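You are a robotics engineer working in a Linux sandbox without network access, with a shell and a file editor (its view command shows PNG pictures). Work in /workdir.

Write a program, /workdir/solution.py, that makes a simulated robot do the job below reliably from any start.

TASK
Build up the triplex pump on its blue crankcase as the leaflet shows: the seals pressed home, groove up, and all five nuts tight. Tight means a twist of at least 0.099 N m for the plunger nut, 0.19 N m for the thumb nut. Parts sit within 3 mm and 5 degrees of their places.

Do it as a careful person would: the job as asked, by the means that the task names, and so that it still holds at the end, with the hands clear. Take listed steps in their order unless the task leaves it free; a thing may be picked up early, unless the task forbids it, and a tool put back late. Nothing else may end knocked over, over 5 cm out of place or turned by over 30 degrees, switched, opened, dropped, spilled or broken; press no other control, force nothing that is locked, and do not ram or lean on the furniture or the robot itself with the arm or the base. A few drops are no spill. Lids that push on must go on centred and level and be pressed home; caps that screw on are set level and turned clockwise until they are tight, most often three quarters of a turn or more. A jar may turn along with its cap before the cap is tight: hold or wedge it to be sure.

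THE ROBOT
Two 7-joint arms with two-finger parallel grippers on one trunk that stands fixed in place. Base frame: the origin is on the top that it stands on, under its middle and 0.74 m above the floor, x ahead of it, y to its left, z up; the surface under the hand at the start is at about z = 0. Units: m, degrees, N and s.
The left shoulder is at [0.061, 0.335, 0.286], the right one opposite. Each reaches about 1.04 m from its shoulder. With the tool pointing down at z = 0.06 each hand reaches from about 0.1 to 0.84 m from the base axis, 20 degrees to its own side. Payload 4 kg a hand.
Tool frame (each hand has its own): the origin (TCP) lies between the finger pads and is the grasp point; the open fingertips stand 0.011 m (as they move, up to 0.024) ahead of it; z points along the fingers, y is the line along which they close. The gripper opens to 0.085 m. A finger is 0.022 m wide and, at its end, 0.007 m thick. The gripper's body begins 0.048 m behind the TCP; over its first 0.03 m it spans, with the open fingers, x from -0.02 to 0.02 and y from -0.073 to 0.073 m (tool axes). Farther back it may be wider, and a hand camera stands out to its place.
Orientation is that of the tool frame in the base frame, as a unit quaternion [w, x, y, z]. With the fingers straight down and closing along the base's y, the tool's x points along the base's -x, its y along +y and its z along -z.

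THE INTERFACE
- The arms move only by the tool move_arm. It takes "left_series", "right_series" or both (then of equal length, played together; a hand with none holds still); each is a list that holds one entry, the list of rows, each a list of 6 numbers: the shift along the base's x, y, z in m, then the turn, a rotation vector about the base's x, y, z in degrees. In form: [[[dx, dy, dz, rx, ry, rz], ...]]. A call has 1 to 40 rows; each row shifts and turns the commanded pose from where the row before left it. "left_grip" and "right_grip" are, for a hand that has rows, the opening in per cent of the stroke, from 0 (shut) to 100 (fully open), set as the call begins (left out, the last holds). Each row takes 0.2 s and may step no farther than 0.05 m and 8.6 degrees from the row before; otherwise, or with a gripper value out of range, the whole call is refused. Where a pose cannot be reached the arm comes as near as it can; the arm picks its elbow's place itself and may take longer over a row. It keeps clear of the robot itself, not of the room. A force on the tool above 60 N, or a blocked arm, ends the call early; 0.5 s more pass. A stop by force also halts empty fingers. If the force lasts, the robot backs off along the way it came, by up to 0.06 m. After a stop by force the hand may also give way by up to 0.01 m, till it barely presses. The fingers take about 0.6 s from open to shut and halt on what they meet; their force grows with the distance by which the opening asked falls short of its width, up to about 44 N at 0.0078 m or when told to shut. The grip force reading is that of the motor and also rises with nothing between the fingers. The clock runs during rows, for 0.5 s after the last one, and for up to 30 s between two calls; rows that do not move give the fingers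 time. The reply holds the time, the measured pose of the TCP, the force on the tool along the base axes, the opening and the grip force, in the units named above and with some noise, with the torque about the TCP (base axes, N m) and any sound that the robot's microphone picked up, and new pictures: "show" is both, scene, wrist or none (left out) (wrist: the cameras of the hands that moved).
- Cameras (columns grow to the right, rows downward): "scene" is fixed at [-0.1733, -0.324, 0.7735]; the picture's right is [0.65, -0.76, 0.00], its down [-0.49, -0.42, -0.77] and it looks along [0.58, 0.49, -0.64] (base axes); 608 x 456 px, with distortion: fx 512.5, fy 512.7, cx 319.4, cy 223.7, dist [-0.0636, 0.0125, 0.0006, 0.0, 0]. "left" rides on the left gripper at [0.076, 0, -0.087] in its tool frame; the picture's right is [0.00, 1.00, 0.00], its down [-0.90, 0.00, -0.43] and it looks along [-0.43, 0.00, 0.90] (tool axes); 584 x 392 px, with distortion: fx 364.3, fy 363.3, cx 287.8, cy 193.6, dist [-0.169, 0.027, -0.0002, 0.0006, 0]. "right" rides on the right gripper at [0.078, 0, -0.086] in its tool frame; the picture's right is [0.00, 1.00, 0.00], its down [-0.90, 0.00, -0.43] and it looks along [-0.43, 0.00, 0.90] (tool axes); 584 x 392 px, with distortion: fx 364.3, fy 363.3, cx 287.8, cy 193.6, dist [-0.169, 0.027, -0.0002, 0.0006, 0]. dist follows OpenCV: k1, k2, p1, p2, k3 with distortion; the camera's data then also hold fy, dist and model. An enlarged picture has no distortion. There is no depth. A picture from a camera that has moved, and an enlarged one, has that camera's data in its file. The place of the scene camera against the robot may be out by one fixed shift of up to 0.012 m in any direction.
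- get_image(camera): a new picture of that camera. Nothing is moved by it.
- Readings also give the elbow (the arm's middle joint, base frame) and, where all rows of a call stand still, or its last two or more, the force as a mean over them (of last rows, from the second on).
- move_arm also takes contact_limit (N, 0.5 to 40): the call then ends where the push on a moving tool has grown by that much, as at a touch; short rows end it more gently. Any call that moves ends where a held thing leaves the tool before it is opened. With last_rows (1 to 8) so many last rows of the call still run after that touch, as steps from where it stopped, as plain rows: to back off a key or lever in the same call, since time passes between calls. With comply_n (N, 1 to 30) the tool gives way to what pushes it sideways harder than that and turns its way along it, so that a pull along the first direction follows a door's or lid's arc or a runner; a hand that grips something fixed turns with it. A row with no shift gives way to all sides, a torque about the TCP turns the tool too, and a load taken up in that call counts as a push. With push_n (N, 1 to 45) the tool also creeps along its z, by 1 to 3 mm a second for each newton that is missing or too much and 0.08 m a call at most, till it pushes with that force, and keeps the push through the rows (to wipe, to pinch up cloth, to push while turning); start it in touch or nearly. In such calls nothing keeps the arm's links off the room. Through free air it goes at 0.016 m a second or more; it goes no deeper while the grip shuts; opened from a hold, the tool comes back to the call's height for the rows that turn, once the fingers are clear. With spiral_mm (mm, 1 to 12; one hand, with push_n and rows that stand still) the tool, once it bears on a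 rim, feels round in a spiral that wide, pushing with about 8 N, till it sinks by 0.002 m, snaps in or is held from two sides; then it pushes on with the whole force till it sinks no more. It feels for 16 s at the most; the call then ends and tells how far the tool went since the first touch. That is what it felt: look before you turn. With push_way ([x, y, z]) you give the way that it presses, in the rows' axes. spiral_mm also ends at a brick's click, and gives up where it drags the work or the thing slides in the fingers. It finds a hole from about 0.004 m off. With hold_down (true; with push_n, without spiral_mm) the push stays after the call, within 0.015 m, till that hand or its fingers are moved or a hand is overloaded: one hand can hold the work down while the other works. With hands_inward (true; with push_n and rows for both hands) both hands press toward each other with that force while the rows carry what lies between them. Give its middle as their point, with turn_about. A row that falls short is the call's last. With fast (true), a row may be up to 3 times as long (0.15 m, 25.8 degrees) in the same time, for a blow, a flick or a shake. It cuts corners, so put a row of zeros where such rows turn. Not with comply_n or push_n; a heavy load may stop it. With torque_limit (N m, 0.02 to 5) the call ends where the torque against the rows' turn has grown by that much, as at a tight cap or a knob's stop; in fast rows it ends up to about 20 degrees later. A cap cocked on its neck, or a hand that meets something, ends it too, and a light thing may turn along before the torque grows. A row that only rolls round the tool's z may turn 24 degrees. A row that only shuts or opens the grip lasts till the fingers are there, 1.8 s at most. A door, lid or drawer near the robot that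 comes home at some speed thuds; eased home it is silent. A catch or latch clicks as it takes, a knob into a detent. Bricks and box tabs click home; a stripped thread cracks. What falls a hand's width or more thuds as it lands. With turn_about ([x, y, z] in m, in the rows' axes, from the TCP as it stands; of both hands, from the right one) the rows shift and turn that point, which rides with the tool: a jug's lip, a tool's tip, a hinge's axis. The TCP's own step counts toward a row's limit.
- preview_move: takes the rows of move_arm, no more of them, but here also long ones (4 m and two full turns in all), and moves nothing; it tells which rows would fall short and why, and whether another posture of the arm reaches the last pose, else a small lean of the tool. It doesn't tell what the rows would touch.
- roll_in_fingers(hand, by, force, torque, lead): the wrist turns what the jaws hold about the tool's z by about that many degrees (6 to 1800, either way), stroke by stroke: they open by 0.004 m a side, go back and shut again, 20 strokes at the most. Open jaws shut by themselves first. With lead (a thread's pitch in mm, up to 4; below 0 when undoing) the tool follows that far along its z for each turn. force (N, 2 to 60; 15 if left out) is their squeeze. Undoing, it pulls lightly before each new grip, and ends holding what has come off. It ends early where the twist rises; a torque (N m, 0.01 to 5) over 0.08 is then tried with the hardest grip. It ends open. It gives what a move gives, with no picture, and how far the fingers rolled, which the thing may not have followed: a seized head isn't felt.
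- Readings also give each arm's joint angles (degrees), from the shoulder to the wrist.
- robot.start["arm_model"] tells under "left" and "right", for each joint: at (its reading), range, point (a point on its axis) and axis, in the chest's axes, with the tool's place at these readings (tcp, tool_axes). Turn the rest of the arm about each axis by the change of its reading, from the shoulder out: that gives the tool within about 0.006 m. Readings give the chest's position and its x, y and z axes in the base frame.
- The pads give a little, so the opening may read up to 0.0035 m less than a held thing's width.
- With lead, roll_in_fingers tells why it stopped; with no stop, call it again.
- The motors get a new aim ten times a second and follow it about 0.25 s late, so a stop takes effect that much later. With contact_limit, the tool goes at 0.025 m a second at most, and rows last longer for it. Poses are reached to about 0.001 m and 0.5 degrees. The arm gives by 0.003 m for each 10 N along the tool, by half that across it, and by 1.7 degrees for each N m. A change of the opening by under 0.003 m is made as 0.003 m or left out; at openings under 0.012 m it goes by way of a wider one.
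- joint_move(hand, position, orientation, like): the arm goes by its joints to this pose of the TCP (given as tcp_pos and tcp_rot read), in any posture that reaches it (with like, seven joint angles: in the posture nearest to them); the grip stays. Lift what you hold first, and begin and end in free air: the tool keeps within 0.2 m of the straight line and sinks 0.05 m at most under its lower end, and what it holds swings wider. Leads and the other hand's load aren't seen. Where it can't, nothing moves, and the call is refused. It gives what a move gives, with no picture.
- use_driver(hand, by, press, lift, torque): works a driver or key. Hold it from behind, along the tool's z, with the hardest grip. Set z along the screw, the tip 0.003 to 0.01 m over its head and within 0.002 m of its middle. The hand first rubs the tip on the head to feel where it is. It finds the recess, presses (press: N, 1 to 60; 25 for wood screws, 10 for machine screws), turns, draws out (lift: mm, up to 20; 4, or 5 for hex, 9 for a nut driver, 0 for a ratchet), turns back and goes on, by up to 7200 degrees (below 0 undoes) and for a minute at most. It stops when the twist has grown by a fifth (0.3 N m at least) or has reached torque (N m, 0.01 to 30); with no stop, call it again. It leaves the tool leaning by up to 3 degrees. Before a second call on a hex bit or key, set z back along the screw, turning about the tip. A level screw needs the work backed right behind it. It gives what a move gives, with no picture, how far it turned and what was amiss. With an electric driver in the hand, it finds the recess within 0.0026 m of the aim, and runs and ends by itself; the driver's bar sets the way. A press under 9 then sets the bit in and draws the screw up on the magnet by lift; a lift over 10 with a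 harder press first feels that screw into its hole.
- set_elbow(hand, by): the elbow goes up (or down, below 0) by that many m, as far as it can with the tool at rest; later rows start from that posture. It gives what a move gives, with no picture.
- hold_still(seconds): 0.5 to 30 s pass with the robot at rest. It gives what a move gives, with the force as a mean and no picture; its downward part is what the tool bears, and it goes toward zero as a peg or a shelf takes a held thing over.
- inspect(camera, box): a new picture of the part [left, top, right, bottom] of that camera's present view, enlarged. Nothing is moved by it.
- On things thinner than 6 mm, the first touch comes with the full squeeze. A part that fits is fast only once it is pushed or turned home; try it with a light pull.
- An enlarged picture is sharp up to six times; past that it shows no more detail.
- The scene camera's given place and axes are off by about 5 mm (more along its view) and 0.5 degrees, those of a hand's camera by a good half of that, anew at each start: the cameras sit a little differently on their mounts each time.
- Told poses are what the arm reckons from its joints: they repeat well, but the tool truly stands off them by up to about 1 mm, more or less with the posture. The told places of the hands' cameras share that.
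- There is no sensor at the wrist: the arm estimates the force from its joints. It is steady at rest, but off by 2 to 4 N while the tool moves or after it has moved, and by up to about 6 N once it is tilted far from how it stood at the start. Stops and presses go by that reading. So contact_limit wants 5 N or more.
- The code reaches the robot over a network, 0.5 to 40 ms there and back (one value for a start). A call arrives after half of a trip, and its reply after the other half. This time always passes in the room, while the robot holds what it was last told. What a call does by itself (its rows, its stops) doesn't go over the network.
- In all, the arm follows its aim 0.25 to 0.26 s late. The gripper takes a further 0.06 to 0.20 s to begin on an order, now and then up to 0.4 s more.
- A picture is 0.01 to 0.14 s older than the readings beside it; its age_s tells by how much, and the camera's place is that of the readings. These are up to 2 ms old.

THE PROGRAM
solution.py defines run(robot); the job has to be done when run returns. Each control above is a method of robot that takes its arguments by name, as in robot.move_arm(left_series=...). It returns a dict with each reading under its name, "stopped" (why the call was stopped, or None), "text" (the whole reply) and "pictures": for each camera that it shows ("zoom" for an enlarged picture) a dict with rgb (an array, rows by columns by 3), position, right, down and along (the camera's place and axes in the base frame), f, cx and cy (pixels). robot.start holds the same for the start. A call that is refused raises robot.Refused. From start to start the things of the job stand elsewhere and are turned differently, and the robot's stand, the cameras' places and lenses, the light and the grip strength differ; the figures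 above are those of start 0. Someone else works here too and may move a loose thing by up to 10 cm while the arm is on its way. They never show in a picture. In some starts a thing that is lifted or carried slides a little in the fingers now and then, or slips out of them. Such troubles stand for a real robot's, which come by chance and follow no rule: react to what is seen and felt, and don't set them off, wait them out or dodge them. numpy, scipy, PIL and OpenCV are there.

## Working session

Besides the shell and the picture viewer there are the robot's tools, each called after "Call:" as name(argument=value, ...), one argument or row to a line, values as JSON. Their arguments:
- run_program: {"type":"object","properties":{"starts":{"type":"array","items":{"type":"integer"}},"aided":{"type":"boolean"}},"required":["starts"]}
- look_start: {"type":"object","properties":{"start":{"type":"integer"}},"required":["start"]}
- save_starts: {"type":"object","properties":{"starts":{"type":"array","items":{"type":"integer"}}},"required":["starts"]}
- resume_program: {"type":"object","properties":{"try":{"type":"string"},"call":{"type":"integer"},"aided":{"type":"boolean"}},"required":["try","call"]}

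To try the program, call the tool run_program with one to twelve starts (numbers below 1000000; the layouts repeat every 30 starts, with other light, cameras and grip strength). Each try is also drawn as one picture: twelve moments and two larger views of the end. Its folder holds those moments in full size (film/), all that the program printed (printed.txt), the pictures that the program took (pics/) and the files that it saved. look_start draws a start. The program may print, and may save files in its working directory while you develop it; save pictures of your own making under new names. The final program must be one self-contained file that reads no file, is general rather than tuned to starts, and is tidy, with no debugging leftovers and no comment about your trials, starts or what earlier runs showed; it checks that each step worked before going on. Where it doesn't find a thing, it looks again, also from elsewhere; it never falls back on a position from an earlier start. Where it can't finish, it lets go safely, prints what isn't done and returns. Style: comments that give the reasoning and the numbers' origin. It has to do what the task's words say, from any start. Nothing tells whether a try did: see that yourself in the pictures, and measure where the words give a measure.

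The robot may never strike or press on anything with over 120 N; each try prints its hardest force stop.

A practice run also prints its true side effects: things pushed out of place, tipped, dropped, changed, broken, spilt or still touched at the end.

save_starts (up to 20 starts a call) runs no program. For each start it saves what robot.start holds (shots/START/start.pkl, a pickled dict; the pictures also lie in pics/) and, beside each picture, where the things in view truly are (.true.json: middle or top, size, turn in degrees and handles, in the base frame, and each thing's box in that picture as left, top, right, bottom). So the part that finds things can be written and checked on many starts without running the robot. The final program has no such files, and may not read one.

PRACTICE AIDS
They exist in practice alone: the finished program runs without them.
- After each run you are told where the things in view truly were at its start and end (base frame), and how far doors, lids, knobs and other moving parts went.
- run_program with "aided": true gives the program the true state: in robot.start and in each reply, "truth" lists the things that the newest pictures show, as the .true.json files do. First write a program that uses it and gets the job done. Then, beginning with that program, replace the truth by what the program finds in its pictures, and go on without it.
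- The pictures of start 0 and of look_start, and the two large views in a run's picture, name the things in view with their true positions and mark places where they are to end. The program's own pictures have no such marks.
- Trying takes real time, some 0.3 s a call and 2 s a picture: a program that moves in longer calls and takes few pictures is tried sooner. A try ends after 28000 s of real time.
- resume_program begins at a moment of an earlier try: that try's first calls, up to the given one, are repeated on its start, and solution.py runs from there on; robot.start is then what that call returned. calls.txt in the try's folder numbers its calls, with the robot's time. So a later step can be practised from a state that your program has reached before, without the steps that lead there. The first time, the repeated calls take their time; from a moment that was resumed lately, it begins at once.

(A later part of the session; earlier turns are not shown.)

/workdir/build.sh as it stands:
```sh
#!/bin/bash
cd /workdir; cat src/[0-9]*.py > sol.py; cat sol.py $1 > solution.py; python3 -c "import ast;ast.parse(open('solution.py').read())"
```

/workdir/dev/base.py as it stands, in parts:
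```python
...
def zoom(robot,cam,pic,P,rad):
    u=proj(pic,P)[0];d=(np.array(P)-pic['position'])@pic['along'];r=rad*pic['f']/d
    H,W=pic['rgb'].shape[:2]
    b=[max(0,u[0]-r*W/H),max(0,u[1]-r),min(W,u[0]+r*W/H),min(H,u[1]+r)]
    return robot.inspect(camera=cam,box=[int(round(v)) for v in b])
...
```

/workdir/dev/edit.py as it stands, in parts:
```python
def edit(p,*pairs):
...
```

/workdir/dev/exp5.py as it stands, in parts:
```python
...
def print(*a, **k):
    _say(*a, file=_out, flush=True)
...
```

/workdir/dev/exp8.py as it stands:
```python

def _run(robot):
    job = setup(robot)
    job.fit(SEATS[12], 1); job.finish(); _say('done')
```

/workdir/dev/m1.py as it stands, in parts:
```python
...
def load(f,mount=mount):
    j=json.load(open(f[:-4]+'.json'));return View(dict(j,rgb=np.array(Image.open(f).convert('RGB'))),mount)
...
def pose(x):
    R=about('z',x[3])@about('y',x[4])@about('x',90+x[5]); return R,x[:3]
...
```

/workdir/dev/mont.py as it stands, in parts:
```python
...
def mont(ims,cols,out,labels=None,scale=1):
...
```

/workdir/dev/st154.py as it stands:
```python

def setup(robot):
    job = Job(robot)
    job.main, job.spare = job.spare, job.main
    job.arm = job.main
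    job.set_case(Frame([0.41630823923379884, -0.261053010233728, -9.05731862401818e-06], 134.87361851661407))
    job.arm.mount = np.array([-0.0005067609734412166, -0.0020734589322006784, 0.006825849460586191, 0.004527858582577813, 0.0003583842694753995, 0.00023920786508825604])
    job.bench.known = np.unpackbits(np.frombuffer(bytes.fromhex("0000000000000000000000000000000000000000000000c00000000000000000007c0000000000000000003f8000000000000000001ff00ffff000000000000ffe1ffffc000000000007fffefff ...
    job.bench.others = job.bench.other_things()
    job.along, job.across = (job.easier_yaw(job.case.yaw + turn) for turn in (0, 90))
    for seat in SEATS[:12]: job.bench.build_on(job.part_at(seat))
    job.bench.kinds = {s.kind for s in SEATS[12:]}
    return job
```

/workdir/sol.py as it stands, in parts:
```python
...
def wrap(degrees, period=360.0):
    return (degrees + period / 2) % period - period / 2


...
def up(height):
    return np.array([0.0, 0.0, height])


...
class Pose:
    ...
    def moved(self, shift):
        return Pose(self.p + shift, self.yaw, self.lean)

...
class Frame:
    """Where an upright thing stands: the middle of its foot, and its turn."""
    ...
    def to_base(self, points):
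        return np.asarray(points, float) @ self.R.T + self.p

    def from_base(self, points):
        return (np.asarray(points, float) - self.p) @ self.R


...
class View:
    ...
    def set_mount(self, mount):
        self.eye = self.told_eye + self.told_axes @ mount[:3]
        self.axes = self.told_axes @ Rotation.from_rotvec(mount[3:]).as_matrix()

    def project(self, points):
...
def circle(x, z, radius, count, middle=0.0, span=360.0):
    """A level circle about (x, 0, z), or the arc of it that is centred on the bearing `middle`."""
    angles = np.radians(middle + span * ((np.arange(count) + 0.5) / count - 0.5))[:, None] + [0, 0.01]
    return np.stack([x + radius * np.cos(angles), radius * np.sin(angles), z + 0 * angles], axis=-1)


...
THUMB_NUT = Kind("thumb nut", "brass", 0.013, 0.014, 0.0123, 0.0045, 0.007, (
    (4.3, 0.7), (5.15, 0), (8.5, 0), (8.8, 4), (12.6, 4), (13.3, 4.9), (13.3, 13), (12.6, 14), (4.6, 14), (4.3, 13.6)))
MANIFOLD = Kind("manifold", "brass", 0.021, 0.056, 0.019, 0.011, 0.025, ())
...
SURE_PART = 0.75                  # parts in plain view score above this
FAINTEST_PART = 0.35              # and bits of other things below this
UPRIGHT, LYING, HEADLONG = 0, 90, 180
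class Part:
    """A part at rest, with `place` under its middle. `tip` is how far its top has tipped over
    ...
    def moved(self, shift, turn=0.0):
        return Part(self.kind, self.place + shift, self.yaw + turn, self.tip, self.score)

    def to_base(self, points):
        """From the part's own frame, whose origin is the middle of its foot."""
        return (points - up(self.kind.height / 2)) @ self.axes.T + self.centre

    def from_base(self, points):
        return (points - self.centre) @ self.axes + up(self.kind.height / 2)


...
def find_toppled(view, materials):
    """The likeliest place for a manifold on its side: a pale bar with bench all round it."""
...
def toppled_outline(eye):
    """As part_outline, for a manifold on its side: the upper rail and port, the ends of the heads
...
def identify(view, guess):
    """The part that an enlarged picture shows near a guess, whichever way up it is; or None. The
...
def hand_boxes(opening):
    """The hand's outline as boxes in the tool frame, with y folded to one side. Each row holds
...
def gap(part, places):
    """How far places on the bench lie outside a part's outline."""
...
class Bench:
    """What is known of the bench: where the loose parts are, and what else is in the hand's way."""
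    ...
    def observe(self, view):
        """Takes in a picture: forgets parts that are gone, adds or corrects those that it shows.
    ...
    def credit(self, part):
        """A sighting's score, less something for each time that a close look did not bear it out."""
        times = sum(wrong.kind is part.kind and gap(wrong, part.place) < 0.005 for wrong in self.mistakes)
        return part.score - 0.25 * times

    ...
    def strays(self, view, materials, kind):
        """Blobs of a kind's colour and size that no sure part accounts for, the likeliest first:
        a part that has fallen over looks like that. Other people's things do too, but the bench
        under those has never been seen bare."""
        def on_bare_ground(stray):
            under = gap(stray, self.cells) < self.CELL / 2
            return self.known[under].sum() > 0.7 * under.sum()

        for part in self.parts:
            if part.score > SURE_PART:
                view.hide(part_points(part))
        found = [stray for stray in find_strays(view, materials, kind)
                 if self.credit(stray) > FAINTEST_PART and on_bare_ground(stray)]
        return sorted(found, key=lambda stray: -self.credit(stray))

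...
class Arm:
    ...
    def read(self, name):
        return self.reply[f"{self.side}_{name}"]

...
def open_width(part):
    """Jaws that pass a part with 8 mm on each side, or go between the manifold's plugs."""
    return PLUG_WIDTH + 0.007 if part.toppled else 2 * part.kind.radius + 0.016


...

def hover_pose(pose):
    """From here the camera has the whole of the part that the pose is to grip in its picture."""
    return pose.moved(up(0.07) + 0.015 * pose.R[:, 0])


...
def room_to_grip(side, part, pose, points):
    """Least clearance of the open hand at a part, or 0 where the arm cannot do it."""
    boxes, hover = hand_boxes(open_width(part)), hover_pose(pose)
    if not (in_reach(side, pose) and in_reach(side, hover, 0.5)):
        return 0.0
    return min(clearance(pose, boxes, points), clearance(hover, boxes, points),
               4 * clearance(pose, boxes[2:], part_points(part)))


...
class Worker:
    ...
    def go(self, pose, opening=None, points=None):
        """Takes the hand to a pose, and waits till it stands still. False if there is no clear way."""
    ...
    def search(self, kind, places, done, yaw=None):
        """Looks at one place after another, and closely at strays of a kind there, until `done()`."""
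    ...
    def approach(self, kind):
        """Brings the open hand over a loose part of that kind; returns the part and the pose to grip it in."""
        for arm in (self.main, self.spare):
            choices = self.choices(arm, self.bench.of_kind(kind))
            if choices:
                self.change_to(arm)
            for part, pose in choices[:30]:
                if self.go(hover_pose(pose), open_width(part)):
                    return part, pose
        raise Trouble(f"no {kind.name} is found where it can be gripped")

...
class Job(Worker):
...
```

```bash
cd /workdir; cat dev/data.py; cat dev/m4.py dev/m5.py; cat dev/base.py
```

```text
import sys;sys.path[:0]=['.','dev']
from sol import *
from mont import *
import pickle,glob,re,json,time
np.set_printoptions(precision=4,suppress=True,linewidth=200)
NAMES={'ceramic plunger':'plunger','plunger nut':'plunger nut','brass ring':'brass ring','plunger seal':'seal','thumb nut':'thumb nut','pump manifold':'manifold'}
class Run:
    def __init__(s,d):
        s.d=d=d if d.startswith('runs') else 'runs/'+d;s.log=pickle.load(open(d+'/log.pkl','rb'));txt=open(d+'/debug.txt').read()
        m=re.search(r'^case \S+ \[(.*?)\] (\S+) \[(.*?)\]',txt,re.M)
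        s.case=Frame([float(v) for v in m[1].split()],float(m[2]));s.mount=np.array([float(v) for v in m[3].split()])/1000
        files=[f for f in sorted(glob.glob(d+'/pics/*.png')) if '/000_' not in f];s.pics=[];k=0;s.truth={}
        for i,(name,args,o) in enumerate(s.log):
            for t in o.get('truth',[]):
                if t['name'] in NAMES and i<40: s.truth[(NAMES[t['name']],*t['centre'][:2])]=t
            if i==0: continue
            for c,p in o['pictures'].items():
                s.pics.append((i,c,p,files[k]));k+=1
        s.side=s.pics[0][1]
    def view(s,k):
        i,c,p,f=s.pics[k];v=View(dict(p,rgb=np.array(Image.open(f).convert('RGB'))),s.mount);v.call=i
        o=[o for n,a,o in s.log[:i+1] if s.side+'_tcp_pos' in o][-1];q=o[s.side+'_tcp_rot']
        v.tcp=np.array(o[s.side+'_tcp_pos']);v.R=Rotation.from_quat([*q[1:],q[0]]).as_matrix();v.w=o[s.side+'_width'];v.zoom=c=='zoom'
        if c!='zoom':hide_hand(v,v.tcp,v.R,v.w)
        return v
    def at(s,call):
        return s.view([p[0] for p in s.pics].index(call))
    def views(s): return [s.view(k) for k in range(len(s.pics))]
def runs(*pats): return [Run(d) for p in pats for d in sorted(glob.glob('runs/'+p))]
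from m1 import *
# wide detection on all views of the toppled manifold
truth=np.array([.578,-.501,0]);case=Frame([0.4163,-0.2611,0],134.87)
fs=sorted(glob.glob('runs/034_start154/pics/*_right.png'));fs=[f for f in fs if int(f.split('/')[-1][:3])>380]+sorted(glob.glob('runs/035_start154/pics/*_right.png'))
B=Bench(case)
for f in fs[::2]:
    v=load(f);B.kinds=();t=time.time();m=B.observe(v);s=find_toppled(v,m)
    px=v.project(truth+up(.03))
    print(f[5:8],f[-13:-10],'in view' if v.inside(px,40) else '   -   ',round(s.score,2),(s.place-truth)[:2].round(3),round(wrap(s.yaw-45.4,180)),round(time.time()-t,1))
from m1 import *
import sol
truth=np.array([.5772,-.4999,0]);rng=np.random.default_rng(0)
L=[];orig=sol.locate
def spy(*a,**k):
    f=orig(*a,**k);L.append((round(f.votes),round(f.share,2)));return f
sol.locate=spy
for k,v in enumerate(V):
    for n in range(3):
        g=Part(MANIFOLD,truth+np.r_[rng.uniform(-.008,.008,2),0],45.4+rng.uniform(-4,4)+180*(n%2),LYING);L.clear();t=time.time()
        p=identify(v,g)
        print(k,L,p and (p.tip,((p.place-truth)*1000).round(1)[:2],round(wrap(p.yaw-45.43),1)),round(time.time()-t,1))
print('upright')
for r in runs('01[2-9]*','02[0-4]*') if False else []: pass
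for d in sorted(glob.glob('runs/0*')):
    try: r=Run(d)
    except Exception: continue
    for k,(i,c,p,f) in enumerate(r.pics):
        if c!='zoom' or k==0: continue
        v=r.view(k)
        if not .054<v.w<.062 or v.tcp[2]>.16: continue
        w=r.view(k-1);ms=[q for q in find_parts(w,Materials(w),(MANIFOLD,))]
        if not ms: continue
        L.clear();q=identify(v,ms[0]);print(d[5:],i,L,q and q.tip,end=' | ')
import numpy as np, cv2, pickle, json
from scipy.spatial.transform import Rotation as Rot
def q2R(q): return Rot.from_quat([q[1],q[2],q[3],q[0]]).as_matrix()
def R2q(R):
    q=Rot.from_matrix(R).as_quat(); return [float(q[3]),float(q[0]),float(q[1]),float(q[2])]
DOWN=np.diag([-1.,1,-1])
def rz(a): return Rot.from_euler('z',a,degrees=True).as_matrix()
def ry(a): return Rot.from_euler('y',a,degrees=True).as_matrix()
def rx(a): return Rot.from_euler('x',a,degrees=True).as_matrix()
class Arm:
    def __init__(s,robot,h):
        s.r=robot;s.h=h;s.last=robot.start
        s.p=np.array(robot.start[h+'_tcp_pos']);s.R=q2R(robot.start[h+'_tcp_rot'])
    def sync(s,o):
        s.last=o
        s.p=np.array(o[s.h+'_tcp_pos']);s.R=q2R(o[s.h+'_tcp_rot'])
    def go(s,p=None,R=None,grip=None,step=0.04,n=None,**kw):
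        p=s.p if p is None else np.array(p,float);R=s.R if R is None else R
        d=p-s.p;w=Rot.from_matrix(R@s.R.T).as_rotvec(degrees=True)
        if n is None: n=max(1,int(np.ceil(max(np.linalg.norm(d)/step,np.linalg.norm(w)/8))))
        a={s.h+'_series':[[list(map(float,np.r_[d/n,w/n]))]*n]}
        if grip is not None:a[s.h+'_grip']=grip
        o=s.r.move_arm(**a,**kw); s.last=o
        if o['stopped']: s.sync(o)
        else: s.p=p;s.R=R
        return o
def proj(pic,P):
    P=np.atleast_2d(P)-pic['position']
    x=P@pic['right']/(P@pic['along']);y=P@pic['down']/(P@pic['along'])
    if 'dist' in pic and pic['dist'] is not None:
        k1,k2,p1,p2,k3=pic['dist'];r2=x*x+y*y;g=1+k1*r2+k2*r2*r2+k3*r2**3
        x,y=x*g+2*p1*x*y+p2*(r2+2*x*x),y*g+p1*(r2+2*y*y)+2*p2*x*y
    return np.c_[pic['f']*x+pic['cx'],pic.get('fy',pic['f'])*y+pic['cy']]
def zoom(robot,cam,pic,P,rad):
    u=proj(pic,P)[0];d=(np.array(P)-pic['position'])@pic['along'];r=rad*pic['f']/d
    H,W=pic['rgb'].shape[:2]
    b=[max(0,u[0]-r*W/H),max(0,u[1]-r),min(W,u[0]+r*W/H),min(H,u[1]+r)]
    return robot.inspect(camera=cam,box=[int(round(v)) for v in b])
def ori(yaw,tilt=0): return rz(yaw)@ry(-tilt)@DOWN
CAM=np.array([0.077,0,-0.0865]);ALONG=np.array([-0.434,0,0.901])
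def view(P,yaw,tilt,d,up=0):
    R=ori(yaw,tilt); a=Rot.from_euler('y',-up,degrees=True).apply(ALONG)
    return np.array(P)-R@(CAM+a*d),R
LOG=[]
def keep(o,h,tag):
    for c,p in o['pictures'].items():
        LOG.append(dict(tag=tag,cam=c,hand=h,pic=p,o={k:v for k,v in o.items() if k!='pictures'}))
def dump(): pickle.dump(LOG,open('log.pkl','wb'))
SIDE={'left':1,'right':-1}
def shoulder(h): return np.array([0.06,0.33*SIDE[h],0.2858])
L1,L2,L3=0.4208,0.3143,0.3095
def posture(h,p,R):
    w=np.array(p)-L3*R[:,2]-shoulder(h);d=np.linalg.norm(w)
    c=(d*d-L1*L1-L2*L2)/(2*L1*L2)
    if abs(c)>1: return None
    j4=np.arccos(c);az=np.degrees(np.arctan2(w[1],w[0]))
    j2=np.arctan2(np.hypot(w[0],w[1]),w[2])-np.arctan2(L2*np.sin(j4),L1+L2*c)
    M=(rz(az)@ry(np.degrees(j2+j4))).T@R@np.diag([-1.,-1,1])
    a,b,cc=Rot.from_matrix(M).as_euler('ZYZ',degrees=True)
    s=SIDE[h]
    return np.array([-s*az,np.degrees(j2),0,np.degrees(j4),s*a,b,s*cc])
def jm(A,p,R):
    q=posture(A.h,p,R);t0=A.last['t']
    o=A.r.joint_move(hand=A.h,position=[float(v) for v in p],orientation=R2q(R),like=[float(v) for v in q])
    A.last=o;A.p=np.array(p,float);A.R=R
    print('jm',q.round(0),o[A.h+'_joint angles'],'err',(np.array(o[A.h+'_tcp_pos'])-p).round(4),'t',o['t'],o['stopped'],extra(o))
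    return o
def extra(o): return [x for x in o['text'].split('\n') if not x.startswith(('left','right','chest','t:','stopped in'))]
def mv(A,p=None,R=None,**k):
    o=A.go(p,R,**k);q=posture(A.h,A.p,A.R)
    print('mv',None if q is None else q.round(0),o[A.h+'_joint angles'],'err',(np.array(o[A.h+'_tcp_pos'])-A.p).round(4),np.linalg.norm(Rot.from_matrix(q2R(o[A.h+'_tcp_rot'])@A.R.T).as_rotvec(degrees=True)).round(2),'F',o[A.h+'_contact_force'],'t',o['t'],o['stopped'],extra(o))
    return o
np.set_printoptions(precision=4,suppress=True,linewidth=200)
def tr(o,name,near):
    T=[t for t in o.get('truth',[]) if t['name']==name]
    if not T: return None
    t=min(T,key=lambda t:np.linalg.norm(np.array(t['centre'][:2])-near[:2]));return {k:v for k,v in t.items() if k not in('size','name')}
def rep(A,tag,o=None):
    o=o or A.last;h=A.h
    print(tag,'t',o['t'],'p',o[h+'_tcp_pos'],'F',o[h+'_contact_force'],'Tz',o[h+'_ft_torque'][2],'w',o[h+'_width'],o[h+'_finger_force'],'j7',o[h+'_joint angles'][2],o[h+'_joint angles'][6],(o['stopped'] or '')[:70],extra(o))
def pct(w): return w/0.085*100
def tip(w): return .0243-(.057-np.sqrt(.057**2-(w/2-.0055)**2))
def settle(A):
    for k in range(2):
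        o=A.last;e=A.p-o[A.h+'_tcp_pos']
        if np.abs(e).max()<.00025: break
        A.last=A.r.move_arm(**{A.h+'_series':[[[float(v) for v in e]+[0,0,0],[0]*6]]})
        print('  settle',e*1000,(A.p-A.last[A.h+'_tcp_pos'])*1000)
def pick(A,xy,R,z,w):
    mv(A,[A.p[0],A.p[1],max(.2,A.p[2])])
    mv(A,[*xy,.2],R,grip=pct(w+.016));A.go([*xy,z+.03]);A.go([*xy,z],step=.008);rep(A,'down')
    A.go(grip=0,n=1);rep(A,'shut');A.go([*xy,.2]);rep(A,'up')
def shot(A,name,P,rad=.03):
    o=A.r.get_image(camera=A.h);z=zoom(A.r,A.h,o['pictures'][A.h],P,rad);print('   truth',tr(z,name,np.array(P)));keep(z,A.h,name)

def stroke(A,deg,dz=0,step=24,**k):
    n=int(np.ceil(abs(deg)/step))
    o=A.r.move_arm(**{A.h+'_series':[[[0,0,dz/n,0,0,-deg/n]]*n]},**k);A.last=o
    if o['stopped']: A.sync(o)
    else: A.p=A.p+[0,0,dz];A.R=rz(-deg)@A.R
    return o
```

```bash
cd /workdir; cat dev/m1.py; ./build.sh; cp keep/final2.py solution.py; cat > dev/m9.py <<'E'
from m1 import *
import sol
exec(open('dev/st154.py').read().replace("job = Job(robot)","job = type('J',(),{})()").split("def setup")[0])
src=open('dev/st154.py').read()
hexs=re.search(r'fromhex\("(\w+)"\)',src)[1]
truth=np.array([.578,-.501,0]);case=Frame([0.41630823923379884, -0.261053010233728, 0],134.87361851661407)
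mount=np.array([-0.0005067609734412166, -0.0020734589322006784, 0.006825849460586191, 0.004527858582577813, 0.0003583842694753995, 0.00023920786508825604])
B=Bench(case);B.known=np.unpackbits(np.frombuffer(bytes.fromhex(hexs),np.uint8))[:11340].reshape((140,81))>0
B.kinds={MANIFOLD,THUMB_NUT}
for f in sorted(glob.glob('runs/037_start154/pics/*_right.png'))[:16]:
    v=load(f);v.set_mount(mount);m=B.observe(v);s=find_toppled(v,m)
    under=gap(s,B.cells)<.005
    print(f[-13:-10],round(s.score,2),(s.place-truth)[:2].round(3),round(wrap(s.yaw-45.4,180)),'known',B.known[under].sum(),under.sum(),[(p.kind.name,round(p.score,2),p.place[:2].round(2)) for p in B.parts])
E
python3 dev/m9.py
```

```text
from data import *
d='runs/035_start154'
mount=pickle.load(open(d+'/state.pkl','rb'))[2]
def load(f,mount=mount):
    j=json.load(open(f[:-4]+'.json'));return View(dict(j,rgb=np.array(Image.open(f).convert('RGB'))),mount)
V=[load(f) for f in sorted(glob.glob(d+'/pics/*zoom.png'))]
def ring_y(x,y,z,r,n):
    c=circle(0,0,r,n); return np.stack([c[...,0]+x,c[...,2]+y,c[...,1]+z],-1)
def pose(x):
    R=about('z',x[3])@about('y',x[4])@about('x',90+x[5]); return R,x[:3]
def outline(v,x,s):
    R,p=pose(x); to=lambda q:(q-up(.028))@R.T+p; eye=(v.eye-p)@R+up(.028)
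    rx,rz0,rz1,ry,px,pz,py,pr,hr,ht,pl,plr=s
    toward=bearing(eye)
    E=[]
    for ex in STUD_XS:
        E+=[flanks(eye,ex,.010,.002,.012,6),flanks(eye,ex,.010,.046,.050,3)]
        for z in (0,EAR_TOP):
            vis=(eye[2]>z) if z else (eye[2]<0)
            E.append(circle(ex,z,.010,24) if vis else circle(ex,z,.010,12,bearing(eye-[ex,0,0]),170))
    for hx in ROD_XS:
        E+=[circle(hx,0,hr,16,bearing(eye-[hx,0,0]),140),circle(hx,ht,hr,16,bearing(eye-[hx,0,0]),140)]
        E+=[segment([hx-plr/2,plr*.866,pl],[hx+plr/2,plr*.866,pl],6),segment([hx-plr/2,plr*.866,ht+.001],[hx-plr/2,plr*.866,pl-.001],3),segment([hx+plr/2,plr*.866,ht+.001],[hx+plr/2,plr*.866,pl-.001],3)]
    E+=[segment([-rx,ry,rz0],[rx,ry,rz0],40),segment([-rx,ry,rz1],[rx,ry,rz1],40),segment([-rx,ry,rz0],[-rx,ry,rz1],10),segment([rx,ry,rz0],[rx,ry,rz1],10)]
    E+=[ring_y(px,py,pz,pr,24)]
    return to(np.vstack(E))
def draw(x,s,out='view/a.png',ks=range(8)):
    ims=[]
    for k in ks:
        v=V[k];im=cv2.resize(v.rgb,None,fx=1.4,fy=1.4,interpolation=cv2.INTER_CUBIC)
        for q in v.project(outline(v,x,s)[:,0]): cv2.circle(im,(int((q[0]+.5)*1.4),int((q[1]+.5)*1.4)),1,(255,0,0),-1)
        ims.append(im)
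    mont(ims,2,out)
if __name__=='__main__':
    x=np.array([.578,-.501,.023,136,0,0]);s=np.array([.052,.016,.041,.021,-.043,.029,.0255,.0052,.018,.050,.055,.011])
    draw(x,s,ks=[1,3,4,2])
444 0.91 [-0.002  0.001] 0 known 45 114 []
446 0.89 [-0.002  0.001] 0 known 45 114 []
448 0.58 [-0.002  0.004] 0 known 45 114 []
450 0.62 [-0.005  0.001] -3 known 58 126 [('thumb nut', 0.88, array([ 0.03, -0.16]))]
452 0.39 [0.028 0.067] -39 known 97 122 [('thumb nut', 0.88, array([ 0.03, -0.16]))]
454 0.11 [-0.347  0.046] -30 known 123 123 [('thumb nut', 0.91, array([ 0.03, -0.16]))]
456 0.21 [-0.578  0.52 ] 48 known 114 122 [('thumb nut', 0.91, array([ 0.03, -0.16])), ('thumb nut', 0.93, array([0.19, 0.07]))]
459 0.5 [-0.125  0.466] 0 known 54 108 [('thumb nut', 0.93, array([0.19, 0.07])), ('thumb nut', 0.91, array([ 0.03, -0.16]))]
463 0.31 [-0.275  0.259] -24 known 123 123 [('thumb nut', 0.93, array([0.19, 0.07])), ('thumb nut', 0.91, array([ 0.03, -0.16]))]
465 0.38 [-0.281  0.496] 69 known 123 123 [('thumb nut', 0.94, array([0.19, 0.07])), ('thumb nut', 0.93, array([ 0.03, -0.16]))]
467 0.23 [-0.056  0.034] -30 known 111 122 [('thumb nut', 0.94, array([0.19, 0.07])), ('thumb nut', 0.93, array([ 0.03, -0.16]))]
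469 0.17 [-0.041  0.016] 21 known 86 123 [('thumb nut', 0.94, array([0.19, 0.07])), ('thumb nut', 0.93, array([ 0.03, -0.16]))]
471 0.8 [-0.005  0.004] 0 known 64 114 [('thumb nut', 0.94, array([0.19, 0.07])), ('thumb nut', 0.93, array([ 0.03, -0.16]))]
474 0.8 [-0.005  0.001] 3 known 76 126 [('thumb nut', 0.94, array([0.19, 0.07])), ('thumb nut', 0.93, array([ 0.03, -0.16]))]
480 0.81 [-0.005  0.001] 3 known 76 126 [('thumb nut', 0.94, array([0.19, 0.07])), ('thumb nut', 0.93, array([ 0.03, -0.16]))]
482 0.86 [-0.002  0.001] 0 known 64 114 [('thumb nut', 0.94, array([0.19, 0.07])), ('thumb nut', 0.93, array([ 0.03, -0.16]))]
```

```bash
cd /workdir; cat dev/mont.py; python3 - <<'E'
import sys;sys.path[:0]=['.','dev']
from mont import *
import numpy as np
from PIL import Image
mont([np.array(Image.open(f'runs/037_start154/pics/{k}_right.png').convert('RGB')) for k in (444,452,459,465)],2,'view/a.png')
E
```

```text
import pickle,numpy as np,sys
from PIL import Image,ImageDraw
def mont(ims,cols,out,labels=None,scale=1):
    ims=[Image.fromarray(i) if isinstance(i,np.ndarray) else i for i in ims]
    if scale!=1: ims=[i.resize((int(i.width*scale),int(i.height*scale)),Image.LANCZOS) for i in ims]
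    w=max(i.width for i in ims);h=max(i.height for i in ims)
    rows=(len(ims)+cols-1)//cols
    M=Image.new('RGB',(w*cols,h*rows))
    for k,i in enumerate(ims):
        M.paste(i,((k%cols)*w,(k//cols)*h))
        if labels: ImageDraw.Draw(M).text(((k%cols)*w+3,(k//cols)*h+3),str(labels[k]),fill=(255,255,0))
    M.save(out)
if __name__=='__main__':
    for a in (0,6,12):
        ims=[pickle.load(open(f'shots/{s}/start.pkl','rb'))['pictures']['scene']['rgb'] for s in range(a,a+6)]
        mont(ims,3,f'view/sc{a}.png',list(range(a,a+6)))
```

View /workdir/view/a.png

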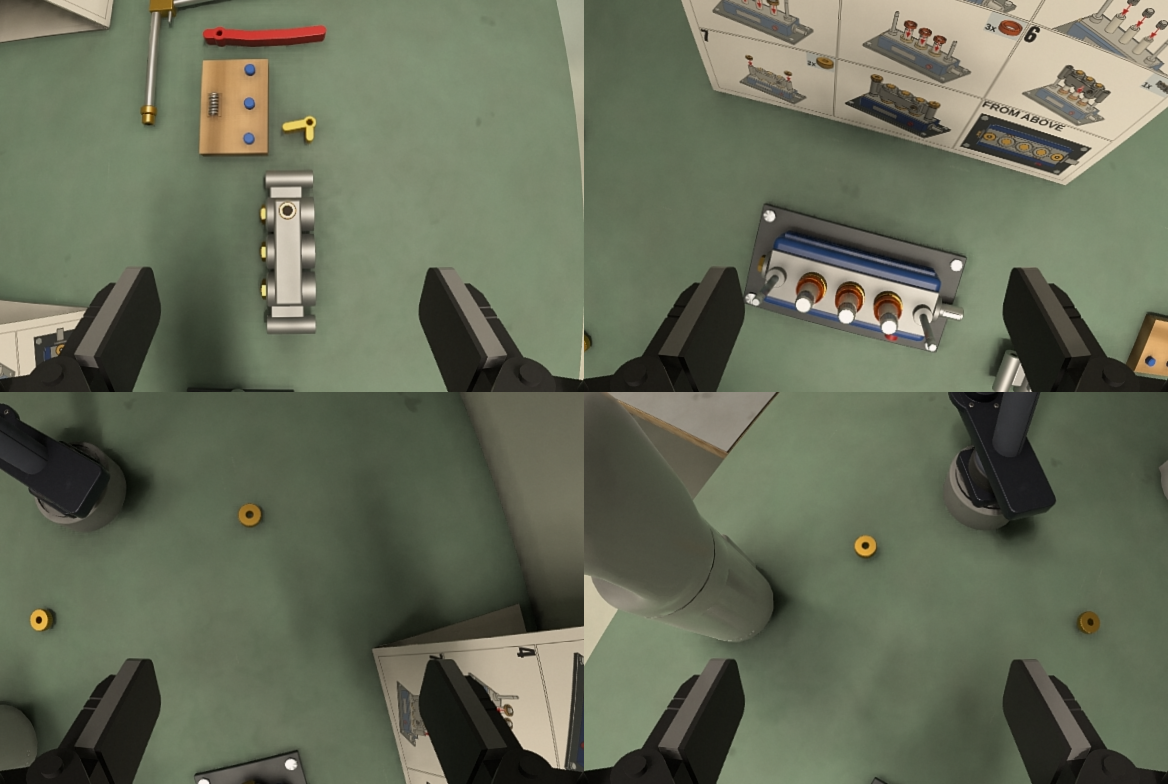

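```bash
cd /workdir/dev; cat > e.py <<'E'
from edit import edit
edit('50_space.py',
 ('''a part that has fallen over looks like that. Other people's things do too, but the bench
        under those has never been seen bare."""''',
  '''a part that has fallen over looks like that. Other people's things do too, but the bench
        under those has never been seen bare; and none of them looks surely like the manifold."""'''),
 ('''                 if self.credit(stray) > FAINTEST_PART and on_bare_ground(stray)]
''','''                 if self.credit(stray) > (FAINTEST_PART if on_bare_ground(stray) else SURE_PART if stray.toppled else 1)]
'''))
E
python3 e.py; cd ..; ./build.sh; cat sol.py dev/harness.py dev/st154.py dev/exp8.py > solution.py
```

```text
(no output)
```

Call:
resume_program(
  try="035_start154",
  call=393,
)

```text
start 154: the program ran to its end; ended at 1871 s after 175 calls; force stops 0; side effects: none; picture: runs/038_start154/film.png
truly, at the start (base frame, m): ceramic plunger middle [0.171, -0.36, 0.02], turned -25.0 degrees; brass ring middle [0.598, -0.273, 0.005], turned -108.0 degrees; ceramic plunger middle [0.269, -0.155, 0.02], turned 111.0 degrees; brass ring middle [0.477, -0.517, 0.005], turned -90.0 degrees; ceramic plunger middle [0.299, 0.056, 0.02], turned -75.0 degrees; brass ring middle [0.215, -0.319, 0.005], turned 0.0 degrees; pump manifold middle [0.676, -0.395, 0.028], turned -49.0 degrees; plunger nut middle [0.35, -0.464, 0.007], turned -121.0 degrees; plunger seal middle [0.293, -0.353, 0.005], turned 113.0 degrees; plunger nut middle [0.294, -0.08, 0.007], turned 130.0 degrees; plunger seal middle [0.426, -0.459, 0.005], turned -59.0 degrees; plunger nut middle [0.35, -0.363, 0.007], turned 173.0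 degrees; plunger seal middle [0.448, -0.133, 0.005], turned -32.0 degrees; thumb nut middle [0.195, 0.071, 0.007], turned -156.0 degrees; leaflet middle [0.607, -0.072, 0.133], turned -45.0 degrees; push pin middle [0.694, -0.557, 0.016], turned -45.0 degrees
truly, at the end (base frame, m): ceramic plunger middle [0.389, -0.233, 0.068], turned -32.0 degrees; brass ring middle [0.418, -0.262, 0.053], turned -54.0 degrees; ceramic plunger middle [0.446, -0.29, 0.068], turned 25.0 degrees; brass ring middle [0.446, -0.289, 0.053], turned -119.0 degrees; ceramic plunger middle [0.417, -0.261, 0.068], turned 149.0 degrees; brass ring middle [0.389, -0.234, 0.053], turned -29.0 degrees; pump manifold middle [0.578, -0.501, 0.023], turned -44.0 degrees; plunger nut middle [0.417, -0.262, 0.094], turned -150.0 degrees; plunger seal middle [0.389, -0.233, 0.062], turned 108.0 degrees; plunger nut middle [0.389, -0.233, 0.094], turned -35.0 degrees; plunger seal middle [0.446, -0.29, 0.062], turned -89.0 degrees; plunger nut middle [0.446, -0.29, 0.094], turned 103.0 degrees; plunger seal middle [0.417, -0.262, 0.062], turned -91.0 degrees; thumb nut middle [0.195, 0.071, 0.007], turned -156.0 degrees; safety catch middle [0.665, -0.605, 0.01], turned -45.0 degrees; push pin middle [0.694, -0.557, 0.016], turned -45.0 degrees
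ile "solution.py", line 1484, in pick
    guess, planned = self.approach(kind)
                     ~~~~~~~~~~~~~^^^^^^
  File "solution.py", line 1478, in approach
    raise Trouble(f"no {kind.name} is found where it can be gripped")
<run_path>.Trouble: no manifold is found where it can be gripped
```

```bash
cd /workdir; cp keep/final2.py solution.py; grep -v '^   #' runs/038*/debug.txt | head -14 | uniq -c; ls runs/038*/pics | grep png | tr '\n' ' '
```

```text
      1 Setback: no manifold is found where it can be gripped.
      3 Setback: the manifold is not where it was seen.
      8 Setback: no manifold is found where it can be gripped.
      1 Traceback (most recent call last):
      1   File "solution.py", line 1825, in run
444_right.png 446_right.png 447_right.png 448_zoom.png 450_right.png 453_right.png 454_zoom.png 457_right.png 459_right.png 460_right.png 461_zoom.png 463_right.png 464_zoom.png 467_right.png 469_right.png 470_right.png 471_zoom.png 473_right.png 474_zoom.png 477_right.png 479_right.png 481_right.png 483_right.png 485_right.png 487_right.png 489_right.png 492_right.png 495_right.png 497_right.png 499_right.png 501_right.png 503_right.png 505_right.png 508_right.png 510_right.png 512_right.png 515_right.png 518_right.png 523_right.png 525_right.png 529_right.png 531_right.png 533_right.png 537_right.png 539_right.png 541_right.png 543_right.png 546_right.png 548_right.png 551_right.png 553_right.png 555_right.png 557_right.png 562_right.png 566_right.png 568_right.png 573_right.png 575_right.png 577_right.png 579_right.png 581_right.png 584_right.png 586_right.png 589_right.png 591_right.png 593_right.png 595_right.png 596_right.png 597_zoom.png 600_right.png 605_right.png 608_right.png 610_right.png 612_right.png 614_right.png 616_right.png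 618_right.png 620_right.png 
```

```bash
cd /workdir; python3 - <<'E'
import sys;sys.path[:0]=['.','dev']
from mont import *
import numpy as np
from PIL import Image
mont([np.array(Image.open(f'runs/038_start154/pics/{k}.png').convert('RGB')) for k in ('447_right','448_zoom','453_right','454_zoom','463_right','464_zoom')],2,'view/a.png')
E
```

```text
(no output)
```

View /workdir/view/a.png

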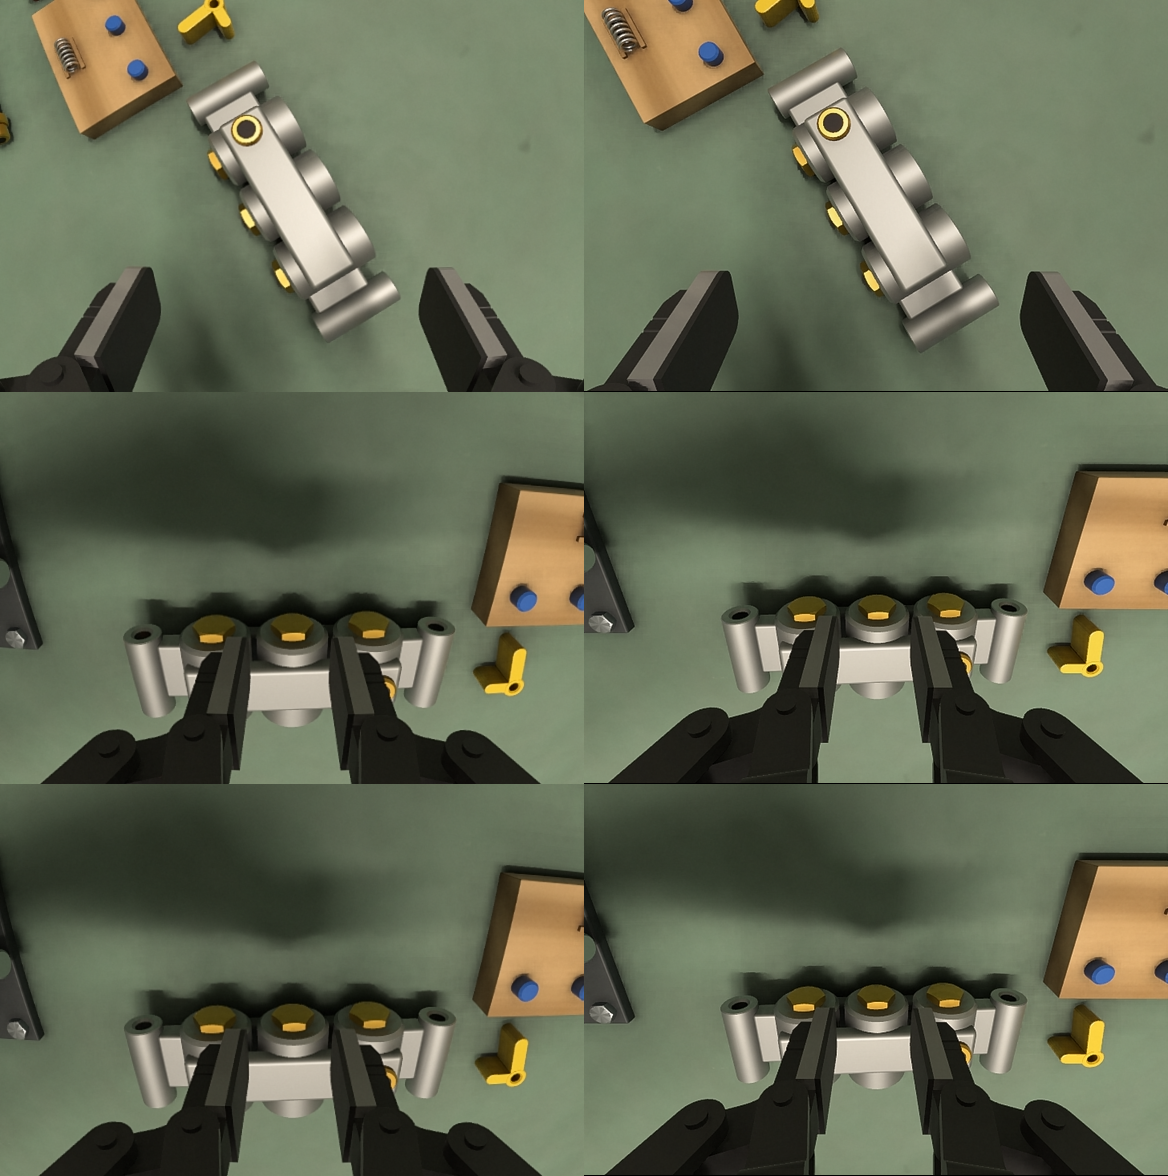

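```bash
cd /workdir; cat > dev/m10.py <<'E'
from m1 import *
import sol
truth=np.array([.5772,-.4999,0]);rng=np.random.default_rng(0)
mount=np.array([-0.0005067609734412166, -0.0020734589322006784, 0.006825849460586191, 0.004527858582577813, 0.0003583842694753995, 0.00023920786508825604])
L=[];orig=sol.locate
def spy(*a,**k):
    f=orig(*a,**k);L.append((round(f.votes),round(f.share,2),((f.part.place-truth)*1000).round(1),round(f.part.yaw,1)));return f
sol.locate=spy
ims=[]
for f in sorted(glob.glob('runs/038_start154/pics/*zoom.png'))[:2]:
    v=load(f,mount);L.clear();g=Part(MANIFOLD,truth,45.4,LYING);p=identify(v,g);print(f[-12:],L)
    im=cv2.resize(v.rgb,None,fx=2,fy=2,interpolation=cv2.INTER_CUBIC)
    for q in v.project(g.to_base(toppled_outline(g.from_base(v.eye)))[:,0]): cv2.circle(im,(int((q[0]+.5)*2),int((q[1]+.5)*2)),1,(255,0,0),-1)
    ims.append(im)
mont(ims,1,'view/a.png')
E
python3 dev/m10.py
```

```text
448_zoom.png [(-81, -0.34, array([-2.8,  9.4, -0. ]), np.float64(136.0)), (284, 0.85, array([-0.2,  0.5,  0.6]), np.float64(45.4))]
454_zoom.png [(-109, -0.52, array([12. ,  2.9, -0. ]), np.float64(135.0)), (21, 0.07, array([-1.2, -1.1,  0.6]), np.float64(46.4))]
```

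View /workdir/view/a.png

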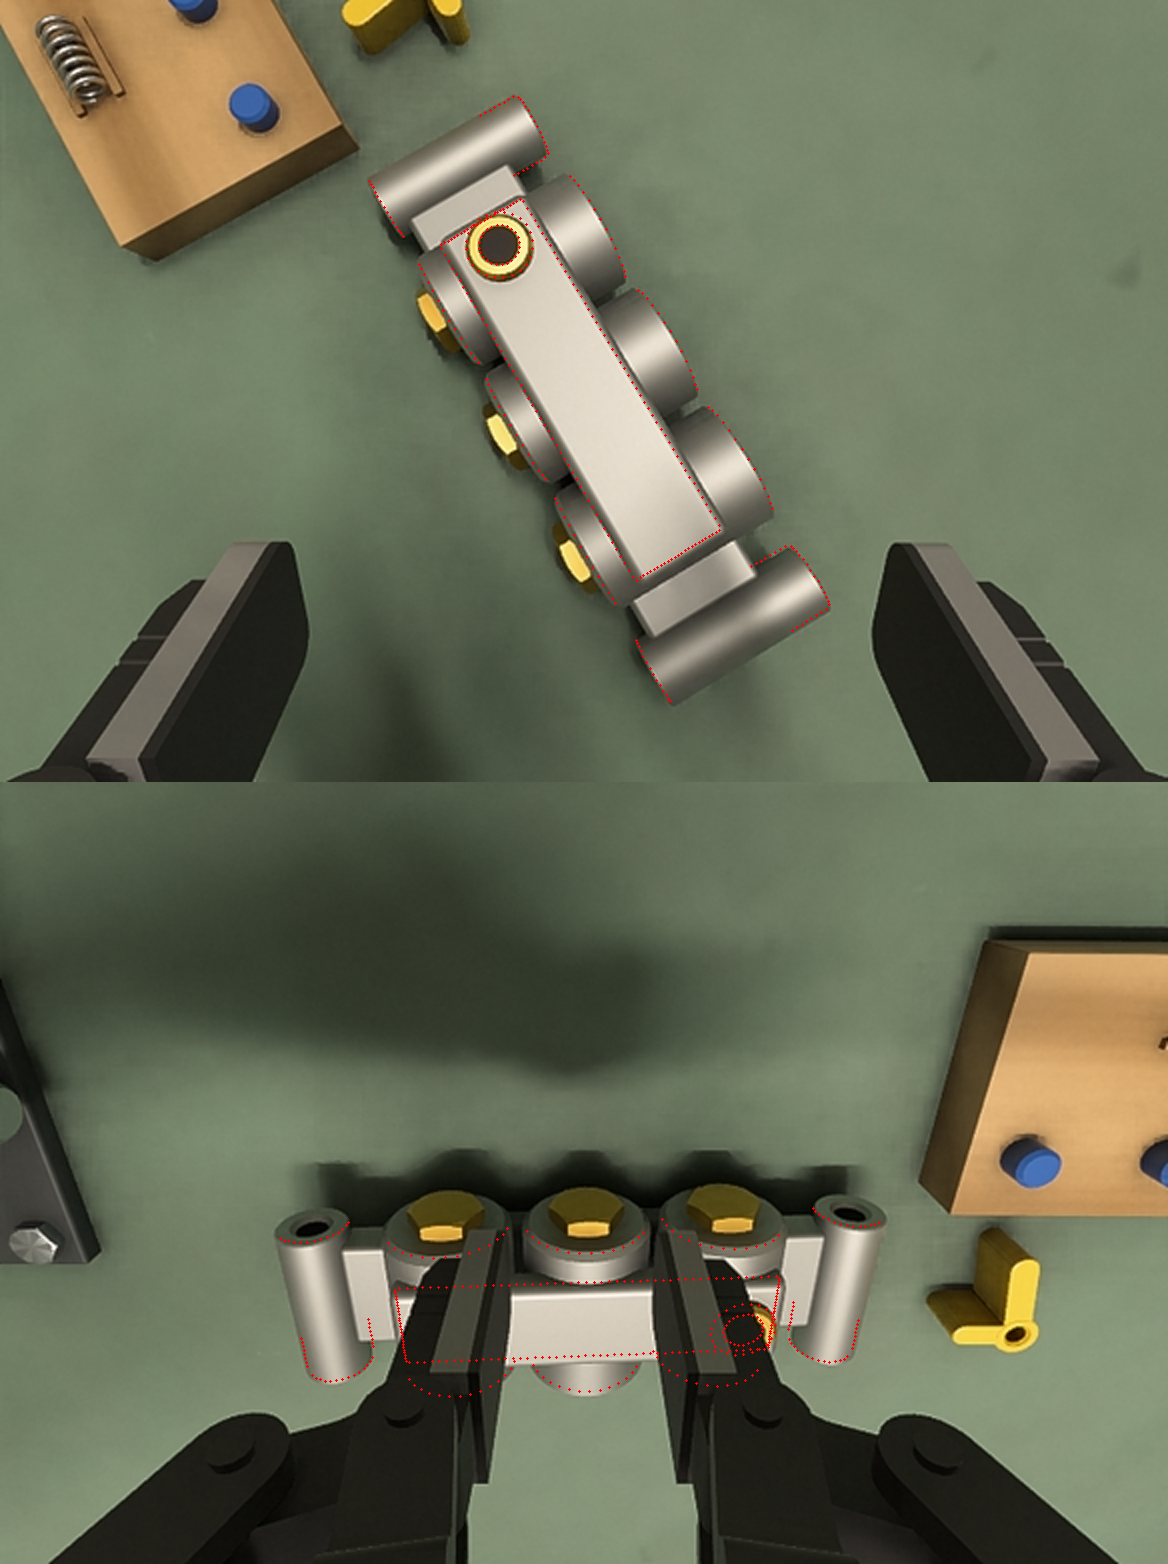

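```bash
cd /workdir/dev; cat > e.py <<'E'
from edit import edit
edit('65_grip.py',
 ('''def hover_pose(pose):
    """From here the camera has the whole of the part that the pose is to grip in its picture."""
    return pose.moved(up(0.07) + 0.015 * pose.R[:, 0])
''','''def hover_pose(pose, part=None):
    """From here the camera has the whole of the part that the pose is to grip in its picture. A
    toppled manifold is longer than the jaws are wide, so it has to show ahead of the fingertips."""
    back = (part.centre - pose.p) @ pose.R[:, 0] - 0.015 if part and part.toppled else 0.015
    return pose.moved(up(0.07) + back * pose.R[:, 0])
'''),
 ('hand_boxes(open_width(part)), hover_pose(pose)','hand_boxes(open_width(part)), hover_pose(pose, part)'))
edit('70_work.py',('self.go(hover_pose(pose), open_width(part))','self.go(hover_pose(pose, part), open_width(part))'))
E
python3 e.py; cd ..; ./build.sh; cat sol.py dev/harness.py dev/st154.py dev/exp8.py > solution.py
```

```text
(no output)
```

Call:
resume_program(
  try="035_start154",
  call=393,
)

```text
start 154: the program ran to its end; ended at 1565 s after 40 calls; force stops 0; side effects: none; picture: runs/039_start154/film.png
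truly, at the start (base frame, m): ceramic plunger middle [0.171, -0.36, 0.02], turned -25.0 degrees; brass ring middle [0.598, -0.273, 0.005], turned -108.0 degrees; ceramic plunger middle [0.269, -0.155, 0.02], turned 111.0 degrees; brass ring middle [0.477, -0.517, 0.005], turned -90.0 degrees; ceramic plunger middle [0.299, 0.056, 0.02], turned -75.0 degrees; brass ring middle [0.215, -0.319, 0.005], turned 0.0 degrees; pump manifold middle [0.676, -0.395, 0.028], turned -49.0 degrees; plunger nut middle [0.35, -0.464, 0.007], turned -121.0 degrees; plunger seal middle [0.293, -0.353, 0.005], turned 113.0 degrees; plunger nut middle [0.294, -0.08, 0.007], turned 130.0 degrees; plunger seal middle [0.426, -0.459, 0.005], turned -59.0 degrees; plunger nut middle [0.35, -0.363, 0.007], turned 173.0 degrees; plunger seal middle [0.448, -0.133, 0.005], turned -32.0 degrees; thumb nut middle [0.195, 0.071, 0.007], turned -156.0 degrees; leaflet middle [0.607, -0.072, 0.133], turned -45.0 degrees; push pin middle [0.694, -0.557, 0.016], turned -45.0 degrees
truly, at the end (base frame, m): brass ring middle [0.418, -0.262, 0.053], turned -54.0 degrees; brass ring middle [0.446, -0.289, 0.053], turned -119.0 degrees; brass ring middle [0.389, -0.234, 0.053], turned -29.0 degrees; pump manifold middle [0.417, -0.261, 0.086], turned -45.0 degrees; thumb nut middle [0.034, -0.163, 0.007], turned -20.0 degrees; thumb nut middle [0.195, 0.071, 0.007], turned -156.0 degrees; leaflet middle [0.607, -0.072, 0.133], turned -45.0 degrees
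done
```

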